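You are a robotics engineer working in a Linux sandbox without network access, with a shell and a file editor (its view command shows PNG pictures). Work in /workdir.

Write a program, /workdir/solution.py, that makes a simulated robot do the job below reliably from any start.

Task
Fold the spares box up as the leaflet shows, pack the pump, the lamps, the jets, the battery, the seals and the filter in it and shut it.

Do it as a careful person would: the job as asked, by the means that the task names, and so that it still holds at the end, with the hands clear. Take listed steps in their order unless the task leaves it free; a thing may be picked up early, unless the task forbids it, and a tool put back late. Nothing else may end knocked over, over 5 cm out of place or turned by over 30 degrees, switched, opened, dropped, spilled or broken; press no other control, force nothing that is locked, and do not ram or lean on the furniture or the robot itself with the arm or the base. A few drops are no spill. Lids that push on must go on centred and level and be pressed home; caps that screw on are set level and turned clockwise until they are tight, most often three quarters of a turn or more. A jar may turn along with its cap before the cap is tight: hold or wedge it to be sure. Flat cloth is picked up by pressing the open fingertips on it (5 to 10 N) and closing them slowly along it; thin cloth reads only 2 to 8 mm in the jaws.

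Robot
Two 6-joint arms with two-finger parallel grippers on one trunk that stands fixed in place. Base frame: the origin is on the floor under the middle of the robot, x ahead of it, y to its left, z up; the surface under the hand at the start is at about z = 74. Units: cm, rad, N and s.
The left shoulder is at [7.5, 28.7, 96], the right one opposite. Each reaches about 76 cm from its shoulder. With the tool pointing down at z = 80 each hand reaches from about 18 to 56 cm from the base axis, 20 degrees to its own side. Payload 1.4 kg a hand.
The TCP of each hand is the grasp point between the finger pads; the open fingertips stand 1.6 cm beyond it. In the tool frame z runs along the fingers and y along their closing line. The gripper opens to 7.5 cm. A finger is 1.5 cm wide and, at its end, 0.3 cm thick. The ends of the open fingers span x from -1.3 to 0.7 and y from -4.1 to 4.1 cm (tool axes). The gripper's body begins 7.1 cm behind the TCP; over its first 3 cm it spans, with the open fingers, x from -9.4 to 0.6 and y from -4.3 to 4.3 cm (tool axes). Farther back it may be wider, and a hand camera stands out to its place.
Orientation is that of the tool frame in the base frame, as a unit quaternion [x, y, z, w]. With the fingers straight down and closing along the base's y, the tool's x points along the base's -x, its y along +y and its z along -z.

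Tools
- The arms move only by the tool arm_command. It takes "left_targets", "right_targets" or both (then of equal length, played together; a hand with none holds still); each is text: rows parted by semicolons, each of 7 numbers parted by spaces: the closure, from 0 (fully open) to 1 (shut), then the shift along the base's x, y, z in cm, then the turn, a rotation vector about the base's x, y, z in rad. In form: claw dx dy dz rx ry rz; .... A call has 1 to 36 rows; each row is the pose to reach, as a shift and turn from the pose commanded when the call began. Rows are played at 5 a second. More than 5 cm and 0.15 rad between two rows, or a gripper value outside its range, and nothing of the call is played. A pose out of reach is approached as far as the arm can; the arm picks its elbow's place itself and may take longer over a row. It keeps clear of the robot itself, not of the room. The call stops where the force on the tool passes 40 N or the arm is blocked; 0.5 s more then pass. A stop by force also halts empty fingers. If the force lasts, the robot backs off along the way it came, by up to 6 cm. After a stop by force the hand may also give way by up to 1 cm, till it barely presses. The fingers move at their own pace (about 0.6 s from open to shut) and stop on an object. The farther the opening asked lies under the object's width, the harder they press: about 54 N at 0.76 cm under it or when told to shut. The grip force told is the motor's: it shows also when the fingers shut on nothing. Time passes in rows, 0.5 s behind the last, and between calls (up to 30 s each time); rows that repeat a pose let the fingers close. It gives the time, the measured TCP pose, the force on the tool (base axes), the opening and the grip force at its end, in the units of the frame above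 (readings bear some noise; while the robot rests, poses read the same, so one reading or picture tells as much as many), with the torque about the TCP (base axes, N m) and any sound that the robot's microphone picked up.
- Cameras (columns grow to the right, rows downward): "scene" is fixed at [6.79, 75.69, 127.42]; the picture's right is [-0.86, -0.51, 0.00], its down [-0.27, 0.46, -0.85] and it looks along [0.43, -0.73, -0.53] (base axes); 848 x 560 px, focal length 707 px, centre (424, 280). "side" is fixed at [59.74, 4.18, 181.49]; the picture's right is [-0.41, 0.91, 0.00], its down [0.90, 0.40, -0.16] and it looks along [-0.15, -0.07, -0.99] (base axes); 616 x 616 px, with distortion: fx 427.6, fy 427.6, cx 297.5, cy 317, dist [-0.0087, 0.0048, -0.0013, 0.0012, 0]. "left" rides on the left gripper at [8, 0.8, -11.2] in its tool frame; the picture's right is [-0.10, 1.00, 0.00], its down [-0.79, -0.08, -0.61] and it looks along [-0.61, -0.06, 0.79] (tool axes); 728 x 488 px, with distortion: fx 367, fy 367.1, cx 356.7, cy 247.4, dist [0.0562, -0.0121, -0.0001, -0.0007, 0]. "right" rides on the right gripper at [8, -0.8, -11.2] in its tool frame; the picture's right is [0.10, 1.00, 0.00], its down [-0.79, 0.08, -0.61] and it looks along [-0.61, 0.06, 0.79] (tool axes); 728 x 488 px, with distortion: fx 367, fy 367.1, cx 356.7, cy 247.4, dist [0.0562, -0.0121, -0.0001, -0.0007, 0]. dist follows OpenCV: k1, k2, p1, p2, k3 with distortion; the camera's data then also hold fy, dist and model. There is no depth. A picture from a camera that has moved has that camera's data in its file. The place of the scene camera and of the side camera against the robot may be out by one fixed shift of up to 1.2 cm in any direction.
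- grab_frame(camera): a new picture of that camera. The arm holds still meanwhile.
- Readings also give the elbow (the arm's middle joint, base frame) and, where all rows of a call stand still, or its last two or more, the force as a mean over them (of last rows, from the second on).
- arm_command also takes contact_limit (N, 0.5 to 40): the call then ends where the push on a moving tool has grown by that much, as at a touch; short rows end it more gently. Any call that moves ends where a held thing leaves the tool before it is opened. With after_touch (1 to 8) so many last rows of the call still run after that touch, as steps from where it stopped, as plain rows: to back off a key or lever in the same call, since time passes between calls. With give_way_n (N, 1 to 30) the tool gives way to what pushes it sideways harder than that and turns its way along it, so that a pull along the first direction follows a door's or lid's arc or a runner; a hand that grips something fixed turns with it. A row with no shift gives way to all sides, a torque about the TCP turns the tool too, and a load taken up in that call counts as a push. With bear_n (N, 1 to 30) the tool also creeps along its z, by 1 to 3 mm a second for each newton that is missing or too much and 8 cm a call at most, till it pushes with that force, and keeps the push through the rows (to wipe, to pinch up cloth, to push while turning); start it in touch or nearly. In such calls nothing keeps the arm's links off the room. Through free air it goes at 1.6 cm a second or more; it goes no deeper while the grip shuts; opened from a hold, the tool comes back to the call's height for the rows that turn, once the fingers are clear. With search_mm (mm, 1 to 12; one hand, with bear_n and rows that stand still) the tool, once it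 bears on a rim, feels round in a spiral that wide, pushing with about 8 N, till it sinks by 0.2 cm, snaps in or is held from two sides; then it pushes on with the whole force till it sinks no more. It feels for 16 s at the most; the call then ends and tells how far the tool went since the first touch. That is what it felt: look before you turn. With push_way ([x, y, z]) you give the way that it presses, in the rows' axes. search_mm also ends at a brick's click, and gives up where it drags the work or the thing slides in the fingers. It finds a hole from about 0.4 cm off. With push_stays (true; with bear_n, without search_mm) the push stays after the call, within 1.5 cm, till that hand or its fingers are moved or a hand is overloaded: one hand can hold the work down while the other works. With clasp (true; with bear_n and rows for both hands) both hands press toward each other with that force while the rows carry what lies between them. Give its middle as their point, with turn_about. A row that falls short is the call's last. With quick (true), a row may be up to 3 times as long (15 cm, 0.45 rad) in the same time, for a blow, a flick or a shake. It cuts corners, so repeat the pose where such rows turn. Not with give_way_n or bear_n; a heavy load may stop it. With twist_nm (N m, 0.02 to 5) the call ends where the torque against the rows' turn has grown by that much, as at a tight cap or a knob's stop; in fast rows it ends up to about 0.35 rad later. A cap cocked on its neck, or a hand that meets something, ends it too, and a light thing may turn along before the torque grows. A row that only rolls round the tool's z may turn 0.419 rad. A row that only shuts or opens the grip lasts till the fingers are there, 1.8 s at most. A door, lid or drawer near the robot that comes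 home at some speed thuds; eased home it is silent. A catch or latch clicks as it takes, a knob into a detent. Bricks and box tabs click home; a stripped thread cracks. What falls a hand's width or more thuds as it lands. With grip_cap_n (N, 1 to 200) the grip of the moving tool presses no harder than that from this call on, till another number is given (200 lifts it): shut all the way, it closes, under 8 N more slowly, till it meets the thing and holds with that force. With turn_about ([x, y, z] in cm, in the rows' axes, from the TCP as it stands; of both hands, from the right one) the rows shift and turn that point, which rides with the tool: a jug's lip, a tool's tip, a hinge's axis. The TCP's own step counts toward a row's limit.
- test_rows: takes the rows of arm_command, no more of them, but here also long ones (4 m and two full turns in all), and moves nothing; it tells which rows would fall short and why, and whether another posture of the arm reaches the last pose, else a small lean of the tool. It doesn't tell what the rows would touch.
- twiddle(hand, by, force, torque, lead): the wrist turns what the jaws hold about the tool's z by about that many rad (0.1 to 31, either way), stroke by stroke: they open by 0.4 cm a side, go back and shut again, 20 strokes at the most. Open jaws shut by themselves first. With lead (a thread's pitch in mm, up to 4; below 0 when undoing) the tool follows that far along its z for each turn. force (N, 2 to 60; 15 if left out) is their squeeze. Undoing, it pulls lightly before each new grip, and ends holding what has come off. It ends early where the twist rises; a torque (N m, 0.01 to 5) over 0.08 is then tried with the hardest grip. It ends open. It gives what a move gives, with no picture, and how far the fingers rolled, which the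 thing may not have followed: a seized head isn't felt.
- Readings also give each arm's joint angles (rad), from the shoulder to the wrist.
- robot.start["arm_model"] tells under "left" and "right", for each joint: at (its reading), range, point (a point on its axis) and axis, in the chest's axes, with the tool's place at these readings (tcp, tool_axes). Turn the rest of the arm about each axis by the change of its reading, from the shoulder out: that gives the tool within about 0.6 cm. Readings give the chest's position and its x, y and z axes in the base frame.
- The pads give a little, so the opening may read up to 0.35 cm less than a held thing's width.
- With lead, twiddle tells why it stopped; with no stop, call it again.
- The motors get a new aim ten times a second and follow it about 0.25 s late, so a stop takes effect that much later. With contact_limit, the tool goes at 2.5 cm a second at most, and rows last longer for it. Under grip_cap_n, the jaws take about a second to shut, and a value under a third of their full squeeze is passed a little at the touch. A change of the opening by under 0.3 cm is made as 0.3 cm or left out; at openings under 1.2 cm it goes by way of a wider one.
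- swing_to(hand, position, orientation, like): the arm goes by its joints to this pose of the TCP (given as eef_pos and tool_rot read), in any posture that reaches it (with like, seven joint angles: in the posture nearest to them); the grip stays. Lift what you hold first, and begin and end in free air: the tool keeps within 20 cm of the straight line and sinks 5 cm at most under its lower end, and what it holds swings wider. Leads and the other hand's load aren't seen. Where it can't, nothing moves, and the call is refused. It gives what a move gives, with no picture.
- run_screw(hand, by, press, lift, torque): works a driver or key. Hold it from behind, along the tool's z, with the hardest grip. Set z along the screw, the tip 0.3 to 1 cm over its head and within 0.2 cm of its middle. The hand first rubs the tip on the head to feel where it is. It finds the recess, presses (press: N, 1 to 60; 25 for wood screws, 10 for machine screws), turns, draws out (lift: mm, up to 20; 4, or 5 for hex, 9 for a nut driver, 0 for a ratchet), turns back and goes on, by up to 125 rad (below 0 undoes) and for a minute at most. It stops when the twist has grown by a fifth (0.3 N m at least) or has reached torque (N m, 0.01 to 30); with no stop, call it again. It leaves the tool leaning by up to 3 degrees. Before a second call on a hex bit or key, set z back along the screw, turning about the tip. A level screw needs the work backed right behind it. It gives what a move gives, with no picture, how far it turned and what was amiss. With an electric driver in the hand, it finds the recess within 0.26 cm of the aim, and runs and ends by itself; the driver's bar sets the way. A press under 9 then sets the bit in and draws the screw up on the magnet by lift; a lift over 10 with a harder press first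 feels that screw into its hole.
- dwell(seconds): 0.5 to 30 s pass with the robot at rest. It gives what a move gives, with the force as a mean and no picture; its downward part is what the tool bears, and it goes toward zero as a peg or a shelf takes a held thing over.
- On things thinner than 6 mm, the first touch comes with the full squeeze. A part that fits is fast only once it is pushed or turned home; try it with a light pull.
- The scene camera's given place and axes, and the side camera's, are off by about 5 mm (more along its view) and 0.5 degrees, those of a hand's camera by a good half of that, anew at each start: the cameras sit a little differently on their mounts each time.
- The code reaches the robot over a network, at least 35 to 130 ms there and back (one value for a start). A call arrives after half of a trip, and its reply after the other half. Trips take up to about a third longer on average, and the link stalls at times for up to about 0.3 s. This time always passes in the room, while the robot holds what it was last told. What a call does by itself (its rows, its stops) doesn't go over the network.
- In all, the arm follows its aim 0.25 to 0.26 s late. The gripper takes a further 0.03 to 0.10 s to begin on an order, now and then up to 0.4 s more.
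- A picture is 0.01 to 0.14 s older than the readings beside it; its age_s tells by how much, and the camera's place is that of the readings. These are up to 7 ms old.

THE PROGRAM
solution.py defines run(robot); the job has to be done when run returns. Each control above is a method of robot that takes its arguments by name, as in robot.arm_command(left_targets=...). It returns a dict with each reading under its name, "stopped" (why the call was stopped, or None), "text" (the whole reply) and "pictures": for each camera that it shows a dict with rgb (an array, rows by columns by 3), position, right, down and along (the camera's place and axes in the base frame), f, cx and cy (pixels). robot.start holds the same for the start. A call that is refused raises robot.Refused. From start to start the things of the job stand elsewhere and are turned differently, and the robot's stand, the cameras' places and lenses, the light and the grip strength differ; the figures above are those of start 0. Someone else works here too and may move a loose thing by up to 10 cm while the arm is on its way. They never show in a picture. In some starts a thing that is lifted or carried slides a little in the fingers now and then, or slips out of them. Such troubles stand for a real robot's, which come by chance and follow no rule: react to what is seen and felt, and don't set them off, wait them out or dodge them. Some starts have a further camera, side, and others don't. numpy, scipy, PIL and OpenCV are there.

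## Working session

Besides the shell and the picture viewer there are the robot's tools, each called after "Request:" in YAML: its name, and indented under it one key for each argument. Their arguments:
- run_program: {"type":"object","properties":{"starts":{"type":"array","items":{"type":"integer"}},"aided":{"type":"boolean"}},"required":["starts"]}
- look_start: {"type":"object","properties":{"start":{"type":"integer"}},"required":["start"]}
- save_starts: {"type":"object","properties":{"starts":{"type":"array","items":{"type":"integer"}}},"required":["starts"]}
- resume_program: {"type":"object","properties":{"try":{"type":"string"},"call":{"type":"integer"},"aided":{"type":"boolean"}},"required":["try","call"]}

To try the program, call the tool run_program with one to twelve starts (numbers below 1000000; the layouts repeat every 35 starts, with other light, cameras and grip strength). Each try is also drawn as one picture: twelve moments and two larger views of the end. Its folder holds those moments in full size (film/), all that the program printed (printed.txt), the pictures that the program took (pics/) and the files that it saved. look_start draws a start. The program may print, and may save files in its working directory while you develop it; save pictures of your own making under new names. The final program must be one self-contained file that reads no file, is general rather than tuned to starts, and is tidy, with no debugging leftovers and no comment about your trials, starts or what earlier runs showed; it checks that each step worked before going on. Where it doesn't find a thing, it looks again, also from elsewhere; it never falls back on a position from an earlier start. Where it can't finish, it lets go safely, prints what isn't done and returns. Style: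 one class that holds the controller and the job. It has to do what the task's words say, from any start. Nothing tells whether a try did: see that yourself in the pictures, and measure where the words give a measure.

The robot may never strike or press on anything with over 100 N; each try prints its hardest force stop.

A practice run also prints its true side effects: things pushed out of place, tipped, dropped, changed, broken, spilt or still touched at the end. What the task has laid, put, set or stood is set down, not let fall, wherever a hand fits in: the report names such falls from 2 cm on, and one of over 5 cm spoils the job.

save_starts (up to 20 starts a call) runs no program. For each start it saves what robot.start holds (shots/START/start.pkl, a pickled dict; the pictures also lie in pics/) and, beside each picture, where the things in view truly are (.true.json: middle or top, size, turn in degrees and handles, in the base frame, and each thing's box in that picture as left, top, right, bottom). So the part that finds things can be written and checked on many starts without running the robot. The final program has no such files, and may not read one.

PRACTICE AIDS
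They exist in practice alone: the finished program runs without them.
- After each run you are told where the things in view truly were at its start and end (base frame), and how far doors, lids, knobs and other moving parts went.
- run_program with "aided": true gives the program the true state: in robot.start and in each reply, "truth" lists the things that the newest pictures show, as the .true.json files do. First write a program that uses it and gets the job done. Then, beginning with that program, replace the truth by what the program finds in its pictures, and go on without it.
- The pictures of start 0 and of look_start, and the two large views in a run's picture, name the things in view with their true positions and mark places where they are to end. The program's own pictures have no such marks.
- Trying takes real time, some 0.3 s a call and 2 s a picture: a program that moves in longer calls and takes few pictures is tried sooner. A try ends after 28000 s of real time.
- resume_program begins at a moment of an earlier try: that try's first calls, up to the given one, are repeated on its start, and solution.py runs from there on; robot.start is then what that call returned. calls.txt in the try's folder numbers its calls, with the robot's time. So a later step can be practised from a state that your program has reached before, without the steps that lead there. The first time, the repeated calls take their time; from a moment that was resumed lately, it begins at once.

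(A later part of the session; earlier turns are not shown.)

```bash
cd /workdir; R=$(ls -d runs/* | tail -1); cat $R/dbg.txt | cut -c1-200
```

```text
--- (10.15, -5) [[0, 24]] 22 14 None
36 t=50.7 press r at [15.44 -4.91 -0.09] aim-at [-0.25 -0.31  0.04] F [ 1.26  2.32 22.8 ] M [-0.09  0.82 -0.05] w 6.99 g 13.9 rot [ 0.7 -0.7  0. ] |  | ([34.9, 1.3, 74.1], -9.0, 0) 
37 t=54.0 up24 r at [13.71 -4.96  2.19] aim-at [ 1.1  -0.22  0.59] F [-3.27  1.52 16.1 ] M [0.03 0.33 0.01] w 3.61 g 0.1 rot [-0.1  1.4  0. ] | S+=4 | ([35.0, 1.3, 74.1], -8.0, 0) 
39 t=55.7 open r at [15.1  -5.58  4.71] aim-at [0.08 0.58 0.27] F [-0.07  1.1  -1.  ] M [-0.03 -0.07 -0.02] w 7.49 g 0.1 rot [-1.3 -0.1 -0.1] | S+=4 | ([35.0, 1.3, 74.1], -8.0, 0) 
40 t=58.6 flat r at [13.88 -2.92  3.53] aim-at [ 0.12 -0.08  0.47] F [ 0.69  0.11 -1.  ] M [-0.03  0.01 -0.03] w 7.49 g 0.1 rot [-0.4  0.1  0.2] | S+=4 | ([35.0, 1.3, 74.1], -8.0, 0) 
--- (10.15, -5) [[0, 4], [8], [12], [16], [20], [24]] 22 12 0.3
43 t=63.4 press r at [15.58 -4.57 -0.08] aim-at [-0.33 -0.65  0.02] F [ 1.15  1.7  22.5 ] M [-0.07  0.79 -0.03] w 7.1 g 9.1 rot [ 1.1 -0.8  0.1] | S+=5 | ([35.0, 1.3, 74.1], -8.0, 0) 
44 t=65.1 pos r at [15.64 -4.64 -0.08] aim-at [-0.39 -0.57  0.02] F [ 0.97  0.25 22.9 ] M [-0.09  0.72 -0.08] w 7.1 g 16.9 rot [ 1.1 -0.8  0. ] | S+=5 | ([35.0, 1.3, 74.1], -8.0, 0) 
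45 t=66.2 up4 r at [15.65 -4.58  0.54] aim-at [-0.22 -0.53 -0.08] F [-0.43  1.45 21.4 ] M [-0.07  0.8  -0.07] w 7.07 g 15.4 rot [ 1.2 -0.7  0.1] | S+=10 | ([35.0, 1.3, 74.1], -8.0, 0) 
46 t=67.2 up8 r at [15.45 -4.61  0.94] aim-at [-0.11 -0.52 -0.  ] F [ 1.85  1.8  19.1 ] M [-0.08  0.72 -0.06] w 7.02 g 13.2 rot [ 1.1 -0.3  0. ] | S+=15 | ([35.0, 1.3, 74.1], -8.0, 0) 
47 t=68.3 up12 r at [15.29 -4.58  1.52] aim-at [-0.05 -0.56 -0.11] F [ 0.44  2.4  19.2 ] M [-0.06  0.83 -0.09] w 6.97 g 9.9 rot [ 1.3 -0.5  0.2] | S+=21 | ([35.0, 1.3, 74.1], -8.0, 0) 
48 t=69.4 up16 r at [15.12 -4.51  1.97] aim-at [-0.01 -0.62 -0.09] F [ 0.3   1.36 16.2 ] M [-0.01  0.85 -0.23] w 6.92 g 6.6 rot [ 1.2 -0.1  0.2] | S+=26 | ([35.0, 1.3, 74.1], -8.0, 0) 
49 t=70.3 up20 r at [15.01 -4.67  2.43] aim-at [-0.1  -0.49 -0.12] F [ 0.03  1.12 17.9 ] M [-0.01  0.78  0.  ] w 6.89 g 5.3 rot [ 1.  -0.1 -0.1] | S+=28 | ([35.0, 1.3, 74.1], -8.0, 0) 
50 t=71.3 up24 r at [14.78 -4.69  2.72] aim-at [-0.07 -0.49  0.02] F [-1.47  0.99 16.  ] M [0.01 0.7  0.01] w 6.84 g 2.1 rot [1.1 0.6 0. ] | S+=32 | ([35.0, 1.3, 74.1], -8.0, 0) 
52 t=73.2 open r at [14.89 -5.22  4.18] aim-at [0.24 0.22 0.78] F [ 1.83  1.9  -0.6 ] M [-0.05 -0.01  0.01] w 7.49 g 0.0 rot [-1.3  0.3  0.1] | S+=10 | ([35.0, 1.3, 74.1], -8.0, 0) 
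53 t=76.2 flat r at [13.83 -3.07  3.81] aim-at [0.17 0.07 0.19] F [0.43 0.47 0.1 ] M [-0.02 -0.02 -0.02] w 7.46 g 0.1 rot [-0.2  0.  -0. ] | S+=8 | ([35.1, 1.3, 74.1], -8.0, 0) 
--- (10.15, -5) [[0, 4], [8], [12], [16], [20], [24]] 22 14 None
56 t=80.8 press r at [15.51 -4.88  0.07] aim-at [-0.85 -0.71 -0.32] F [ 1.94  1.21 22.1 ] M [-0.14  0.77  0.07] w 6.76 g 10.4 rot [ 1.  -2.   0.4] | S+=9 | ([35.1, 1.3, 74.1], -8.0, 0) 
57 t=82.4 up4 r at [15.51 -4.89  0.55] aim-at [-0.68 -0.46 -0.24] F [-0.3  -0.05 21.7 ] M [-0.01  0.77 -0.06] w 6.73 g 8.2 rot [ 0.7 -1.3  0.1] | S+=14 | ([35.1, 1.3, 74.1], -8.0, 0) 
58 t=84.6 up8 r at [16.11 -4.96  1.15] aim-at [-1.32 -0.38 -0.38] F [ 1.92 -0.61 16.6 ] M [-0.01  0.45 -0.14] w 5.15 g 7.2 rot [ 0.9 -3.  -0.2] | S+=19 | ([35.0, 1.3, 74.2], -8.0, 0) 
59 t=85.5 up12 r at [15.1  -4.76  1.51] aim-at [-1.92 -0.58 -0.55] F [ 3.08  2.3  15.  ] M [-0.06  0.49 -0.09] w 5.02 g 10.0 rot [ 1.5 -3.8  0.2] | S+=24 | ([35.0, 1.3, 74.1], -8.0, 0) 
60 t=86.5 up16 r at [14.86 -4.85  1.77] aim-at [-1.81 -0.44 -0.46] F [ 2.71  1.43 14.5 ] M [-0.    0.47 -0.09] w 4.99 g 8.6 rot [ 1.2 -3.4  0. ] | S+=28 | ([35.0, 1.3, 74.1], -8.0, 0) 
61 t=88.0 up20 r at [14.66 -4.88  2.1 ] aim-at [-1.74 -0.43 -0.5 ] F [ 2.82  0.74 14.5 ] M [-0.03  0.37 -0.02] w 4.91 g 13.2 rot [ 1.2 -3.8  0. ] | S+=32 | ([35.0, 1.3, 74.1], -8.0, 0) 
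62 t=89.0 up24 r at [14.49 -4.9   2.44] aim-at [-1.75 -0.43 -0.55] F [ 3.35 -0.09 14.  ] M [-0.04  0.42 -0.04] w 4.84 g 9.1 rot [ 1.1 -3.3 -0.2] | S+=36 | ([35.0, 1.3, 74.1], -8.0, 0) 
64 t=90.7 open r at [14.8  -5.69  4.04] aim-at [-0.59  0.69  0.56] F [ 1.13 -0.74 -1.6 ] M [-0.02 -0.03 -0.01] w 7.49 g 0.1 rot [-1.3 -0.6 -0.3] | S+=13 | ([35.0, 1.3, 74.1], -8.0, 0) 
65 t=93.6 flat r at [13.81 -3.22  3.27] aim-at [0.19 0.22 0.73] F [-0.08  1.2  -0.3 ] M [-0.01  0.01 -0.01] w 7.49 g 0.1 rot [-0.5  0.6 -0.2] | S+=10 | ([35.0, 1.3, 74.1], -8.0, 0) 
--- (10.15, -5) [[0, 4], [8], [12], [16], [20], [24]] 22 14 None
68 t=98.4 press r at [15.39 -4.63  0.03] aim-at [-0.25 -0.44 -0.03] F [ 1.83  0.59 22.1 ] M [0.07 0.69 0.04] w 6.58 g 9.8 rot [ 1.  -0.7  0.1] | S+=11 | ([35.0, 1.3, 74.1], -8.0, 0) 
69 t=100.1 up4 r at [15.61 -4.6   0.65] aim-at [-0.63 -0.43 -0.17] F [ 0.68  1.52 19.5 ] M [0.11 0.66 0.  ] w 5.9 g 5.4 rot [ 0.9 -1.5  0.1] | S+=17 | ([34.9, 1.3, 74.1], -8.0, 0) 
70 t=101.0 up8 r at [15.47 -4.54  1.07] aim-at [-1.24 -0.55 -0.22] F [ 2.7   1.53 17.7 ] M [-0.    0.49  0.17] w 5.02 g 14.6 rot [ 1.4 -2.5  0.1] | S+=21 | ([34.9, 1.4, 74.2], -9.0, 0) 
71 t=102.0 up12 r at [14.9  -4.58  1.45] aim-at [-1.62 -0.54 -0.35] F [ 1.97  1.01 16.7 ] M [0.09 0.45 0.01] w 4.99 g 11.3 rot [ 1.5 -3.1  0.1] | S+=26 | ([34.9, 1.4, 74.1], -9.0, 0) 
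72 t=103.0 up16 r at [14.79 -4.58  1.79] aim-at [-1.6  -0.53 -0.36] F [ 2.09  0.22 15.3 ] M [0.08 0.47 0.06] w 4.97 g 10.4 rot [ 1.5 -2.9  0.2] | S+=30 | ([34.9, 1.4, 74.1], -9.0, 0) 
73 t=104.0 up20 r at [14.6  -4.55  2.06] aim-at [-1.54 -0.58 -0.32] F [ 1.41  0.02 16.3 ] M [0.08 0.46 0.04] w 4.97 g 10.1 rot [ 1.6 -2.5  0.2] | S+=33 | ([34.9, 1.4, 74.1], -9.0, 0) 
74 t=104.9 up24 r at [14.43 -4.58  2.43] aim-at [-1.48 -0.57 -0.37] F [ 2.56  1.1  15.5 ] M [0.12 0.45 0.11] w 4.94 g 8.8 rot [ 1.5 -2.7  0.1] | S+=38 | ([34.9, 1.4, 74.1], -9.0, 0) 
76 t=106.7 open r at [14.61 -5.89  4.03] aim-at [-0.37  0.89  0.57] F [-0.32  0.76 -0.7 ] M [-0.01 -0.02  0.03] w 7.49 g 0.0 rot [-1.5 -0.3  0.1] | S+=14 | ([34.8, 1.4, 74.1], -9.0, 0) 
Traceback (most recent call last):
  File "solution.py", line 748, in run
    s.exp()
    ~~~~~^^
  File "solution.py", line 743, in exp
    s.pry(*A,rot('z',90)@rot('y',4)@DOWN,[[0,4],[8],[12],[16],[20],[24]],N=14)
    ~~~~~^^^^^^^^^^^^^^^^^^^^^^^^^^^^^^^^^^^^^^^^^^^^^^^^^^^^^^^^^^^^^^^^^^^^^
  File "solution.py", line 736, in pry
    T=B@pose((14,-3,0),R0,TIP);s.move(h,1,s.shifted(T,(0,0,4)),s.shifted(T,(0,0,-1)),s.shifted(T,(0,0,4)),0);s.tell(h,'flat')
                               ~~~~~~^^^^^^^^^^^^^^^^^^^^^^^^^^^^^^^^^^^^^^^^^^^^^^^^^^^^^^^^^^^^^^^^^^^^^^^
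  File "solution.py", line 365, in move
    return self.play({hand: self.rows(hand, path, step)}, **options)
                            ~~~~~~~~~^^^^^^^^^^^^^^^^^^
  File "solution.py", line 333, in rows
    raise Unfinished(f"the {hand} hand can't reach {np.round(target[:3, 3])}")
<run_path>.Unfinished: the right hand can't reach [48. -4. 79.]
```

```bash
cd /workdir; ls; ls src exp tools; wc -l src/*.py exp/*.py
```

```text
exp
old
pics
runs
shots
solution.py
src
start0
tmp
tools
exp:
x1.py
x2.py
x3.py
x4.py
x5.py

src:
a_head.py
b_arm.py
c_see.py
z_dev.py

tools:
build.py
calib1.py
cam.py
flatfit.py
kin.py
montage.py
stiff.py
t1.py
  210 src/a_head.py
  169 src/b_arm.py
  268 src/c_see.py
   62 src/z_dev.py
   45 exp/x1.py
   24 exp/x2.py
   24 exp/x3.py
   45 exp/x4.py
   32 exp/x5.py
  879 total
```

```bash
cd /workdir; cat src/a_head.py src/b_arm.py
```

```text
"""Fold the spares box as its leaflet shows, pack the six cartons in it and shut it.

Lengths are in cm, angles in degrees unless they are joint angles, poses are 4 x 4 matrices.
The box frame has its origin on the table under the middle of the box's floor, X across the
blank and Y toward the lid.
"""
import cv2
import numpy as np
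from scipy.ndimage import gaussian_filter, map_coordinates
from scipy.optimize import least_squares
from scipy.spatial.transform import Rotation

HANDS = ("left", "right")
JOINTS = [0, 1, 3, 4, 5, 6]
STIFFNESS = np.array([8000, 8000, 8000, 1000, 1000, 1000.0])  # N cm / rad
TABLE = 74.0
CARD = 0.3
OPENING = 7.5
DOWN = np.diag([-1.0, 1.0, -1.0])
TIP = np.array([0.0, 0.0, 1.5])


def _symmetric(half):
    return half + [(-x, y) for x, y in reversed(half)]


def _blank():
    """name: (parent, a point of the crease, the crease's axis, the flat outline)"""
    panels = {
        "floor": (None, (0, 0), (1, 0), _symmetric([(10.15, -8.15), (10.15, 8.15)])),
        "front": ("floor", (0, -8.15), (-1, 0), _symmetric([(10.3, -13.47), (10.3, -8.15)])),
        "top": ("front", (0, -13.47), (-1, 0), _symmetric([(9.9, -14.15), (9.9, -13.47)])),
        "inner": ("top", (0, -14.15), (-1, 0), _symmetric([(9.66, -19.15), (9.88, -14.15)])),
        "back": ("floor", (0, 8.15), (1, 0), _symmetric([(10.15, 8.15), (10.15, 13.46)])),
        "lid": ("back", (0, 13.46), (1, 0), _symmetric([(9.75, 13.46), (9.75, 28.76)])),
        "flap": ("lid", (0, 28.76), (1, 0), _symmetric([(9.24, 28.76), (8.1, 33.2)])),
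    }
    ear = [(10.47, 7.83), (15.27, 7.83), (15.27, 11.85), (14.27, 13.72), (10.47, 13.72)]
    wing = [(9.75, 14.1), (10.6, 14.2), (11.5, 14.75), (12.45, 16.0), (13.45, 17.55),
            (14.2, 19.0), (14.2, 26.5), (9.75, 28.2)]
    side = [(10.15, -7.83), (15.45, -7.83), (15.45, 7.83), (10.15, 7.83)]
    for s in (1, -1):
        panels["side", s] = ("floor", (s * 10.15, 0), (0, -s), [(s * x, y) for x, y in side])
        panels["wing", s] = ("lid", (s * 9.75, 0), (0, -s), [(s * x, y) for x, y in wing])
        for name, e in (("front ear", -1), ("back ear", 1)):
            panels[name, s] = (("side", s), (0, e * 7.83), (e, 0), [(s * x, e * y) for x, y in ear])
    return panels


PANELS = _blank()
CREASES = [name for name in PANELS if name != "floor"]


class Unfinished(Exception):
    """A step could not be done."""


def unit(v):
    return np.asarray(v, float) / np.linalg.norm(v)


def spin(vector):
    """The rotation matrix of a rotation vector in rad."""
    angle = np.linalg.norm(vector)
    if angle < 1e-12:
        return np.eye(3)
    x, y, z = np.asarray(vector) / angle
    k = np.array([[0, -z, y], [z, 0, -x], [-y, x, 0]])
    return np.eye(3) + np.sin(angle) * k + (1 - np.cos(angle)) * k @ k


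def rot(axis, degrees):
    return spin(np.eye(3)["xyz".index(axis)] * np.radians(degrees))


def turn_of(matrix):
    return Rotation.from_matrix(matrix[:3, :3]).as_rotvec()


def pose(position=(0, 0, 0), rotation=np.eye(3), point=(0, 0, 0)):
    """The pose with this rotation that puts its own point at position."""
    result = np.eye(4)
    result[:3, :3] = rotation
    result[:3, 3] = np.asarray(position, float) - rotation @ np.asarray(point, float)
    return result


def about(centre, step):
    """A shift step[:3] and a turn step[3:] about centre."""
    return pose(centre + np.asarray(step[:3]), spin(step[3:]), centre)


def apply(frame, points):
    return np.asarray(points, float) @ frame[:3, :3].T + frame[:3, 3]


def inverse(frame):
    return pose((0, 0, 0), frame[:3, :3].T, frame[:3, 3])


def gap(a, b):
    """The shift and turn that lead from pose b to pose a."""
    return np.r_[a[:3, 3] - b[:3, 3], turn_of(a[:3, :3] @ b[:3, :3].T)]


def blend(a, b, share):
    step = gap(b, a) * share
    return pose(a[:3, 3] + step[:3], spin(step[3:]) @ a[:3, :3])


def wrap(degrees, period=360.0):
    return (degrees + period / 2) % period - period / 2


def heading(frame):
    return np.degrees(np.arctan2(frame[1, 0], frame[0, 0]))


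def cuboid(xs, ys, zs):
    return np.array([(x, y, z) for x in xs for y in ys for z in zs], float)


def gripper_parts(width):
    """Convex lumps of the gripper in the tool frame."""
    parts = [cuboid((-9.5, 0.7), (-4.4, 4.4), (-7.9, -5.6)), cuboid((-7.3, -1.5), (-2.9, 2.9), (-20, -7.9))]
    for s in (1, -1):
        def slab(x, thick, z):
            return cuboid((x, 0.65), (s * width / 2, s * (width / 2 + thick)), (z,))
        parts.append(np.vstack([slab(-0.8, 0.3, 1.6), slab(-3.4, 0.85, -1.0)]))
        parts.append(np.vstack([slab(-3.4, 0.85, -1.0), slab(-6.3, 1.8, -3.5)]))
        parts.append(np.vstack([slab(-6.3, 1.8, -3.5), slab(-9.6, 2.5, -4.8), slab(-9.6, 2.5, -6.0)]))
    return parts + [cuboid((-2, 9.5), (-1.6, 1.6), (-12.7, -9.7))]


def panel_frames(box, folds):
    """Where each panel's flat outline is carried by the creases."""
    frames = {}
    for name, (parent, point, axis, _) in PANELS.items():
        if parent is None:
            frames[name] = box
        else:
            turn = np.radians(folds[name]) * np.array([*axis, 0.0])
            frames[name] = frames[parent] @ about(np.array([*point, CARD / 2]), np.r_[0, 0, 0, turn])
    return frames


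def within(outline, points, margin=0.0):
    """Which points lie in a convex outline that is grown by margin."""
    corners = np.asarray(outline, float)
    along = np.roll(corners, -1, 0) - corners
    normals = np.c_[along[:, 1], -along[:, 0]] / np.linalg.norm(along, axis=1)[:, None]
    normals *= np.sign(((corners - corners.mean(0)) * normals).sum(1))[:, None]
    return (points[..., :2] @ normals.T - (corners * normals).sum(1) < margin).all(-1)


def project(view, points):
    x, y, z = np.moveaxis(apply(inverse(view["pose"]), points), -1, 0)
    z = np.maximum(z, 0.05)
    x, y = x / z, y / z
    k1, k2, p1, p2, k3 = view["dist"]
    r2 = np.minimum(x * x + y * y, 3.0)
    gain = 1 + r2 * (k1 + r2 * (k2 + r2 * k3))
    x, y = (x * gain + 2 * p1 * x * y + p2 * (r2 + 2 * x * x),
            y * gain + 2 * p2 * x * y + p1 * (r2 + 2 * y * y))
    return np.stack([view["fx"] * x + view["cx"], view["fy"] * y + view["cy"]], -1)


def sample(image, pixels, outside=0.0):
    return map_coordinates(image, [pixels[..., 1], pixels[..., 0]], order=1, cval=outside)


def peak(scores, offsets):
    """The place and height of each row's maximum, between the samples."""
    rows = np.arange(len(scores))
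    best = np.clip(scores.argmax(1), 1, scores.shape[1] - 2)
    a, b, c = scores[rows, best - 1], scores[rows, best], scores[rows, best + 1]
    share = np.clip(0.5 * (a - c) / np.minimum(a - 2 * b + c, -1e-6), -1, 1)
    return offsets[best] + share * (offsets[1] - offsets[0]), b


def _edge_samples():
    """Points along the panels' borders: panel, place, outward normal, the crease that lies there."""
    rows = []
    for index, (name, (_, _, _, outline)) in enumerate(PANELS.items()):
        corners = np.array(outline, float)
        for a, b in zip(corners, np.roll(corners, -1, 0)):
            length = np.linalg.norm(b - a)
            if length < 1.0:
                continue
            normal = unit([b[1] - a[1], a[0] - b[0]])
            normal *= np.sign(normal @ (a - corners.mean(0)))
            crease = -1
            for k, other in enumerate(CREASES):
                parent, point, axis, _ = PANELS[other]
                off = [abs((c[0] - point[0]) * axis[1] - (c[1] - point[1]) * axis[0]) for c in (a, b)]
                if name in (other, parent) and max(off) < 0.05:
                    crease = k
            for share in np.linspace(0.35 / length, 1 - 0.35 / length, max(2, int(length / 0.6))):
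                place = a + share * (b - a)
                tab = name == "inner" and normal[1] < -0.9
                if tab and min(abs(abs(place[0]) - 3.95), abs(abs(place[0]) - 7.25)) < 0.4:
                    continue
                place[1] -= 0.28 * (tab and 4 < abs(place[0]) < 7.2)
                rows.append([index, *place, *normal, crease])
    for x in np.r_[np.arange(4.2, 7.1, 0.4), -np.arange(4.2, 7.1, 0.4)]:
        rows += [[0, x, -7.68, 0, 1, -2], [0, x, -7.22, 0, -1, -2]]
    return np.array(rows)


EDGES = _edge_samples()


class SparesBoxJob:
    """The controller of both arms, their cameras, and the job."""

    def __init__(self, robot):
        self.robot = robot
        self.reading = start = robot.start
        chest = pose(start["chest position"], Rotation.from_matrix(np.array(start["chest axes"]).T).as_matrix())
        self.chain, self.mount, self.command = {}, {}, {}
        for hand in HANDS:
            model = start["arm_model"][hand]
            axes = np.array(model["axis"])[JOINTS] @ chest[:3, :3].T
            self.chain[hand] = {
                "at": np.array(model["at"])[JOINTS],
                "range": np.array(model["range"])[JOINTS],
                "points": apply(chest, np.array(model["point"])[JOINTS]),
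                "axes": axes / np.linalg.norm(axes, axis=1)[:, None],
                "tool": chest @ pose(model["tcp"], Rotation.from_matrix(np.array(model["tool_axes"]).T).as_matrix()),
            }
            self.command[hand] = self.chain[hand]["tool"]
            self.mount[hand] = inverse(self.command[hand]) @ self.camera_pose(start["pictures"][hand])
        self.closure = {hand: 1 - start[hand + "_width"] / OPENING for hand in HANDS}
        self.push = {hand: np.zeros(6) for hand in HANDS}
        self.fixed = [name for name in ("scene", "side") if name in start["pictures"]]
        self.arm_error = {hand: np.zeros(9) for hand in HANDS}
        self.lens_error = {name: np.eye(4) for name in (*HANDS, *self.fixed)}
        self.drift = {hand: np.eye(4) for hand in HANDS}
        self.box = np.eye(4)
        self.folds = dict.fromkeys(CREASES, 0.0)
        self.mirror = 1
        self.fore, self.aft = "right", "left"

    # ---------------------------------------------------------------- kinematics

    def forward(self, hand, joints):
        """The tool's pose, and a point and the axis of each joint."""
        chain, frame, points, axes = self.chain[hand], np.eye(4), [], []
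        for point, axis, angle in zip(chain["points"], chain["axes"], joints - chain["at"]):
            points.append(apply(frame, point))
            axes.append(frame[:3, :3] @ axis)
            frame = frame @ pose(point, spin(axis * angle), point)
        return frame @ chain["tool"], np.array(points), np.array(axes)

    def solve(self, hand, target, joints):
        """Joint angles for a pose, and by how much they miss it."""
        weights = np.array([1, 1, 1, 20, 20, 20.0])
        for _ in range(60):
            tool, points, axes = self.forward(hand, joints)
            miss = gap(target, tool) * weights
            if np.linalg.norm(miss) < 2e-3:
                break
            slope = np.vstack([np.cross(axes, tool[:3, 3] - points).T, axes.T]) * weights[:, None]
            step = np.linalg.solve(slope.T @ slope + 0.5 * np.eye(6), slope.T @ miss)
            before = joints
            joints = np.clip(joints + step / max(1.0, abs(step).max() / 0.3), *self.chain[hand]["range"].T)
            if abs(joints - before).max() < 1e-5:
                break
        return joints, np.linalg.norm(miss)

    def joint_error(self, hand, joints, error=None):
        """How far the links stand from the motors' readings: a fixed offset and a sag under their weight."""
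        error = self.arm_error[hand] if error is None else error
        tool, points, axes = self.forward(hand, joints)
        masses = np.array([points[2], points[3], apply(tool, (-4, 0, -12))])
        result = error[:6].copy()
        for k in (1, 2, 3):
            result[k] += error[5 + k] * np.cross(masses[k - 1:] - points[k], (0, 0, -0.01)).sum(0) @ axes[k]
        return result

    def joints(self, hand):
        return np.array(self.reading[hand + "_joint angles"])[JOINTS]

    def real(self, hand, joints=None):
        """Where the tool truly is at these readings."""
        joints = self.joints(hand) if joints is None else joints
        return self.drift[hand] @ self.forward(hand, joints + self.joint_error(hand, joints))[0]

    def aim(self, hand):
        """Where the tool would truly be if it kept to its command."""
        joints = commanded = self.solve(hand, self.command[hand], self.joints(hand))[0]
        for _ in range(4):
            joints = commanded - self.lean(hand, joints, self.push[hand])
        return self.real(hand, joints)

    def lean(self, hand, joints, force):
        """How far the joints give way under a force that the fingertips exert."""
        tool, points, axes = self.forward(hand, joints)
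        return ((np.cross(apply(tool, TIP) - points, force[:3]) + force[3:]) * axes).sum(1) / STIFFNESS

    def motor_angles(self, hand, target, seed):
        """Readings at which the tool is truly at target, or None where that is not well within reach."""
        links, miss = self.solve(hand, inverse(self.drift[hand]) @ target, seed)
        joints = links - self.joint_error(hand, links - self.arm_error[hand][:6])
        low, high = self.chain[hand]["range"].T
        if miss > 0.05 or joints[2] < 0.42 or (joints < low + 0.02).any() or (joints > high - 0.02).any():
            return None
        return joints

    def reaches(self, hand, target):
        return self.motor_angles(hand, target, np.array([0.3, 0.7, 1.4, 0.8, 1.57, 0.0])) is not None

    # ---------------------------------------------------------------- motion

    def rows(self, hand, path, step):
        """Commands and closures along a path of true poses.

        A number in the path sets the closure. A pose may be paired with a force that the fingertips
        are to exert there: the soft joints are then aimed that much beyond it."""
        here, joints, closure, push = self.aim(hand), self.joints(hand), self.closure[hand], self.push[hand]
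        rows = []
        for entry in path:
            if np.isscalar(entry):
                closure = entry
                continue
            target, force = (entry[0], np.r_[entry[1], 0, 0, 0][:6]) if isinstance(entry, tuple) else (entry, np.zeros(6))
            way, change = gap(target, here), np.linalg.norm((force - push) / (1, 1, 1, 24, 24, 24))
            count = int(np.ceil(max(1, (np.linalg.norm(way[:3]) + 0.25 * change) / step,
                                    np.linalg.norm(way[3:]) / min(0.125, 0.06 * step) + change / 4)))
            for share in np.arange(1, count + 1) / count:
                joints = self.motor_angles(hand, blend(here, target, share), joints)
                if joints is None:
                    raise Unfinished(f"the {hand} hand can't reach {np.round(target[:3, 3])}")
                exerted = push + share * (force - push)
                rows.append((self.forward(hand, joints + self.lean(hand, joints, exerted))[0], closure, exerted))
            here, push = target, force
        if not rows or np.isscalar(path[-1]):
            rows += [(rows[-1][0] if rows else self.command[hand], closure, push)] * 2
        return rows

    def play(self, rows, **options):
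        """Play rows of one hand or both; tells whether they were stopped."""
        length = max(map(len, rows.values()))
        rows = {hand: part + part[-1:] * (length - len(part)) for hand, part in rows.items()}
        for first in range(0, length, 36):
            texts = {}
            for hand, part in rows.items():
                texts[hand + "_targets"] = ";".join(
                    " ".join(f"{value:.4f}" for value in (np.clip(closure, 0, 1), *gap(target, self.command[hand])))
                    for target, closure, _ in part[first:first + 36])
            self.reading = self.robot.arm_command(**texts, **options)
            for hand, part in rows.items():
                line = [self.command[hand]] + [row[0] for row in part[first:first + 36]]
                self.command[hand], self.closure[hand], self.push[hand] = part[first:first + 36][-1]
                if self.reading["stopped"]:
                    tool, self.push[hand] = self.forward(hand, self.joints(hand))[0], np.zeros(6)
                    places = [blend(a, b, share) for a, b in zip(line, line[1:]) for share in np.linspace(0, 1, 11)]
                    places += [tool] * ("the measured one" in self.reading["stopped"])
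                    self.command[hand] = min(places, key=lambda place: np.linalg.norm(gap(place, tool) * (1, 1, 1, 5, 5, 5)))
            if self.reading["stopped"]:
                return True
        return False

    def move(self, hand, *path, step=3.5, **options):
        return self.play({hand: self.rows(hand, path, step)}, **options)

    def move_both(self, paths, step=3.5, **options):
        return self.play({hand: self.rows(hand, path, step) for hand, path in paths.items()}, **options)

    def shifted(self, target, shift):
        return pose(shift) @ target

    def settle(self, hand, target, tolerance=0.15, axes=(1, 1, 1)):
        """Make up for the joints' friction until the fingertips are at target."""
        for _ in range(3):
            miss = (apply(target, TIP) - apply(self.real(hand), TIP)) * axes
            if np.linalg.norm(miss) < tolerance or np.linalg.norm(miss) > 1.5:
                break
            self.move(hand, self.shifted(self.aim(hand), miss))
```

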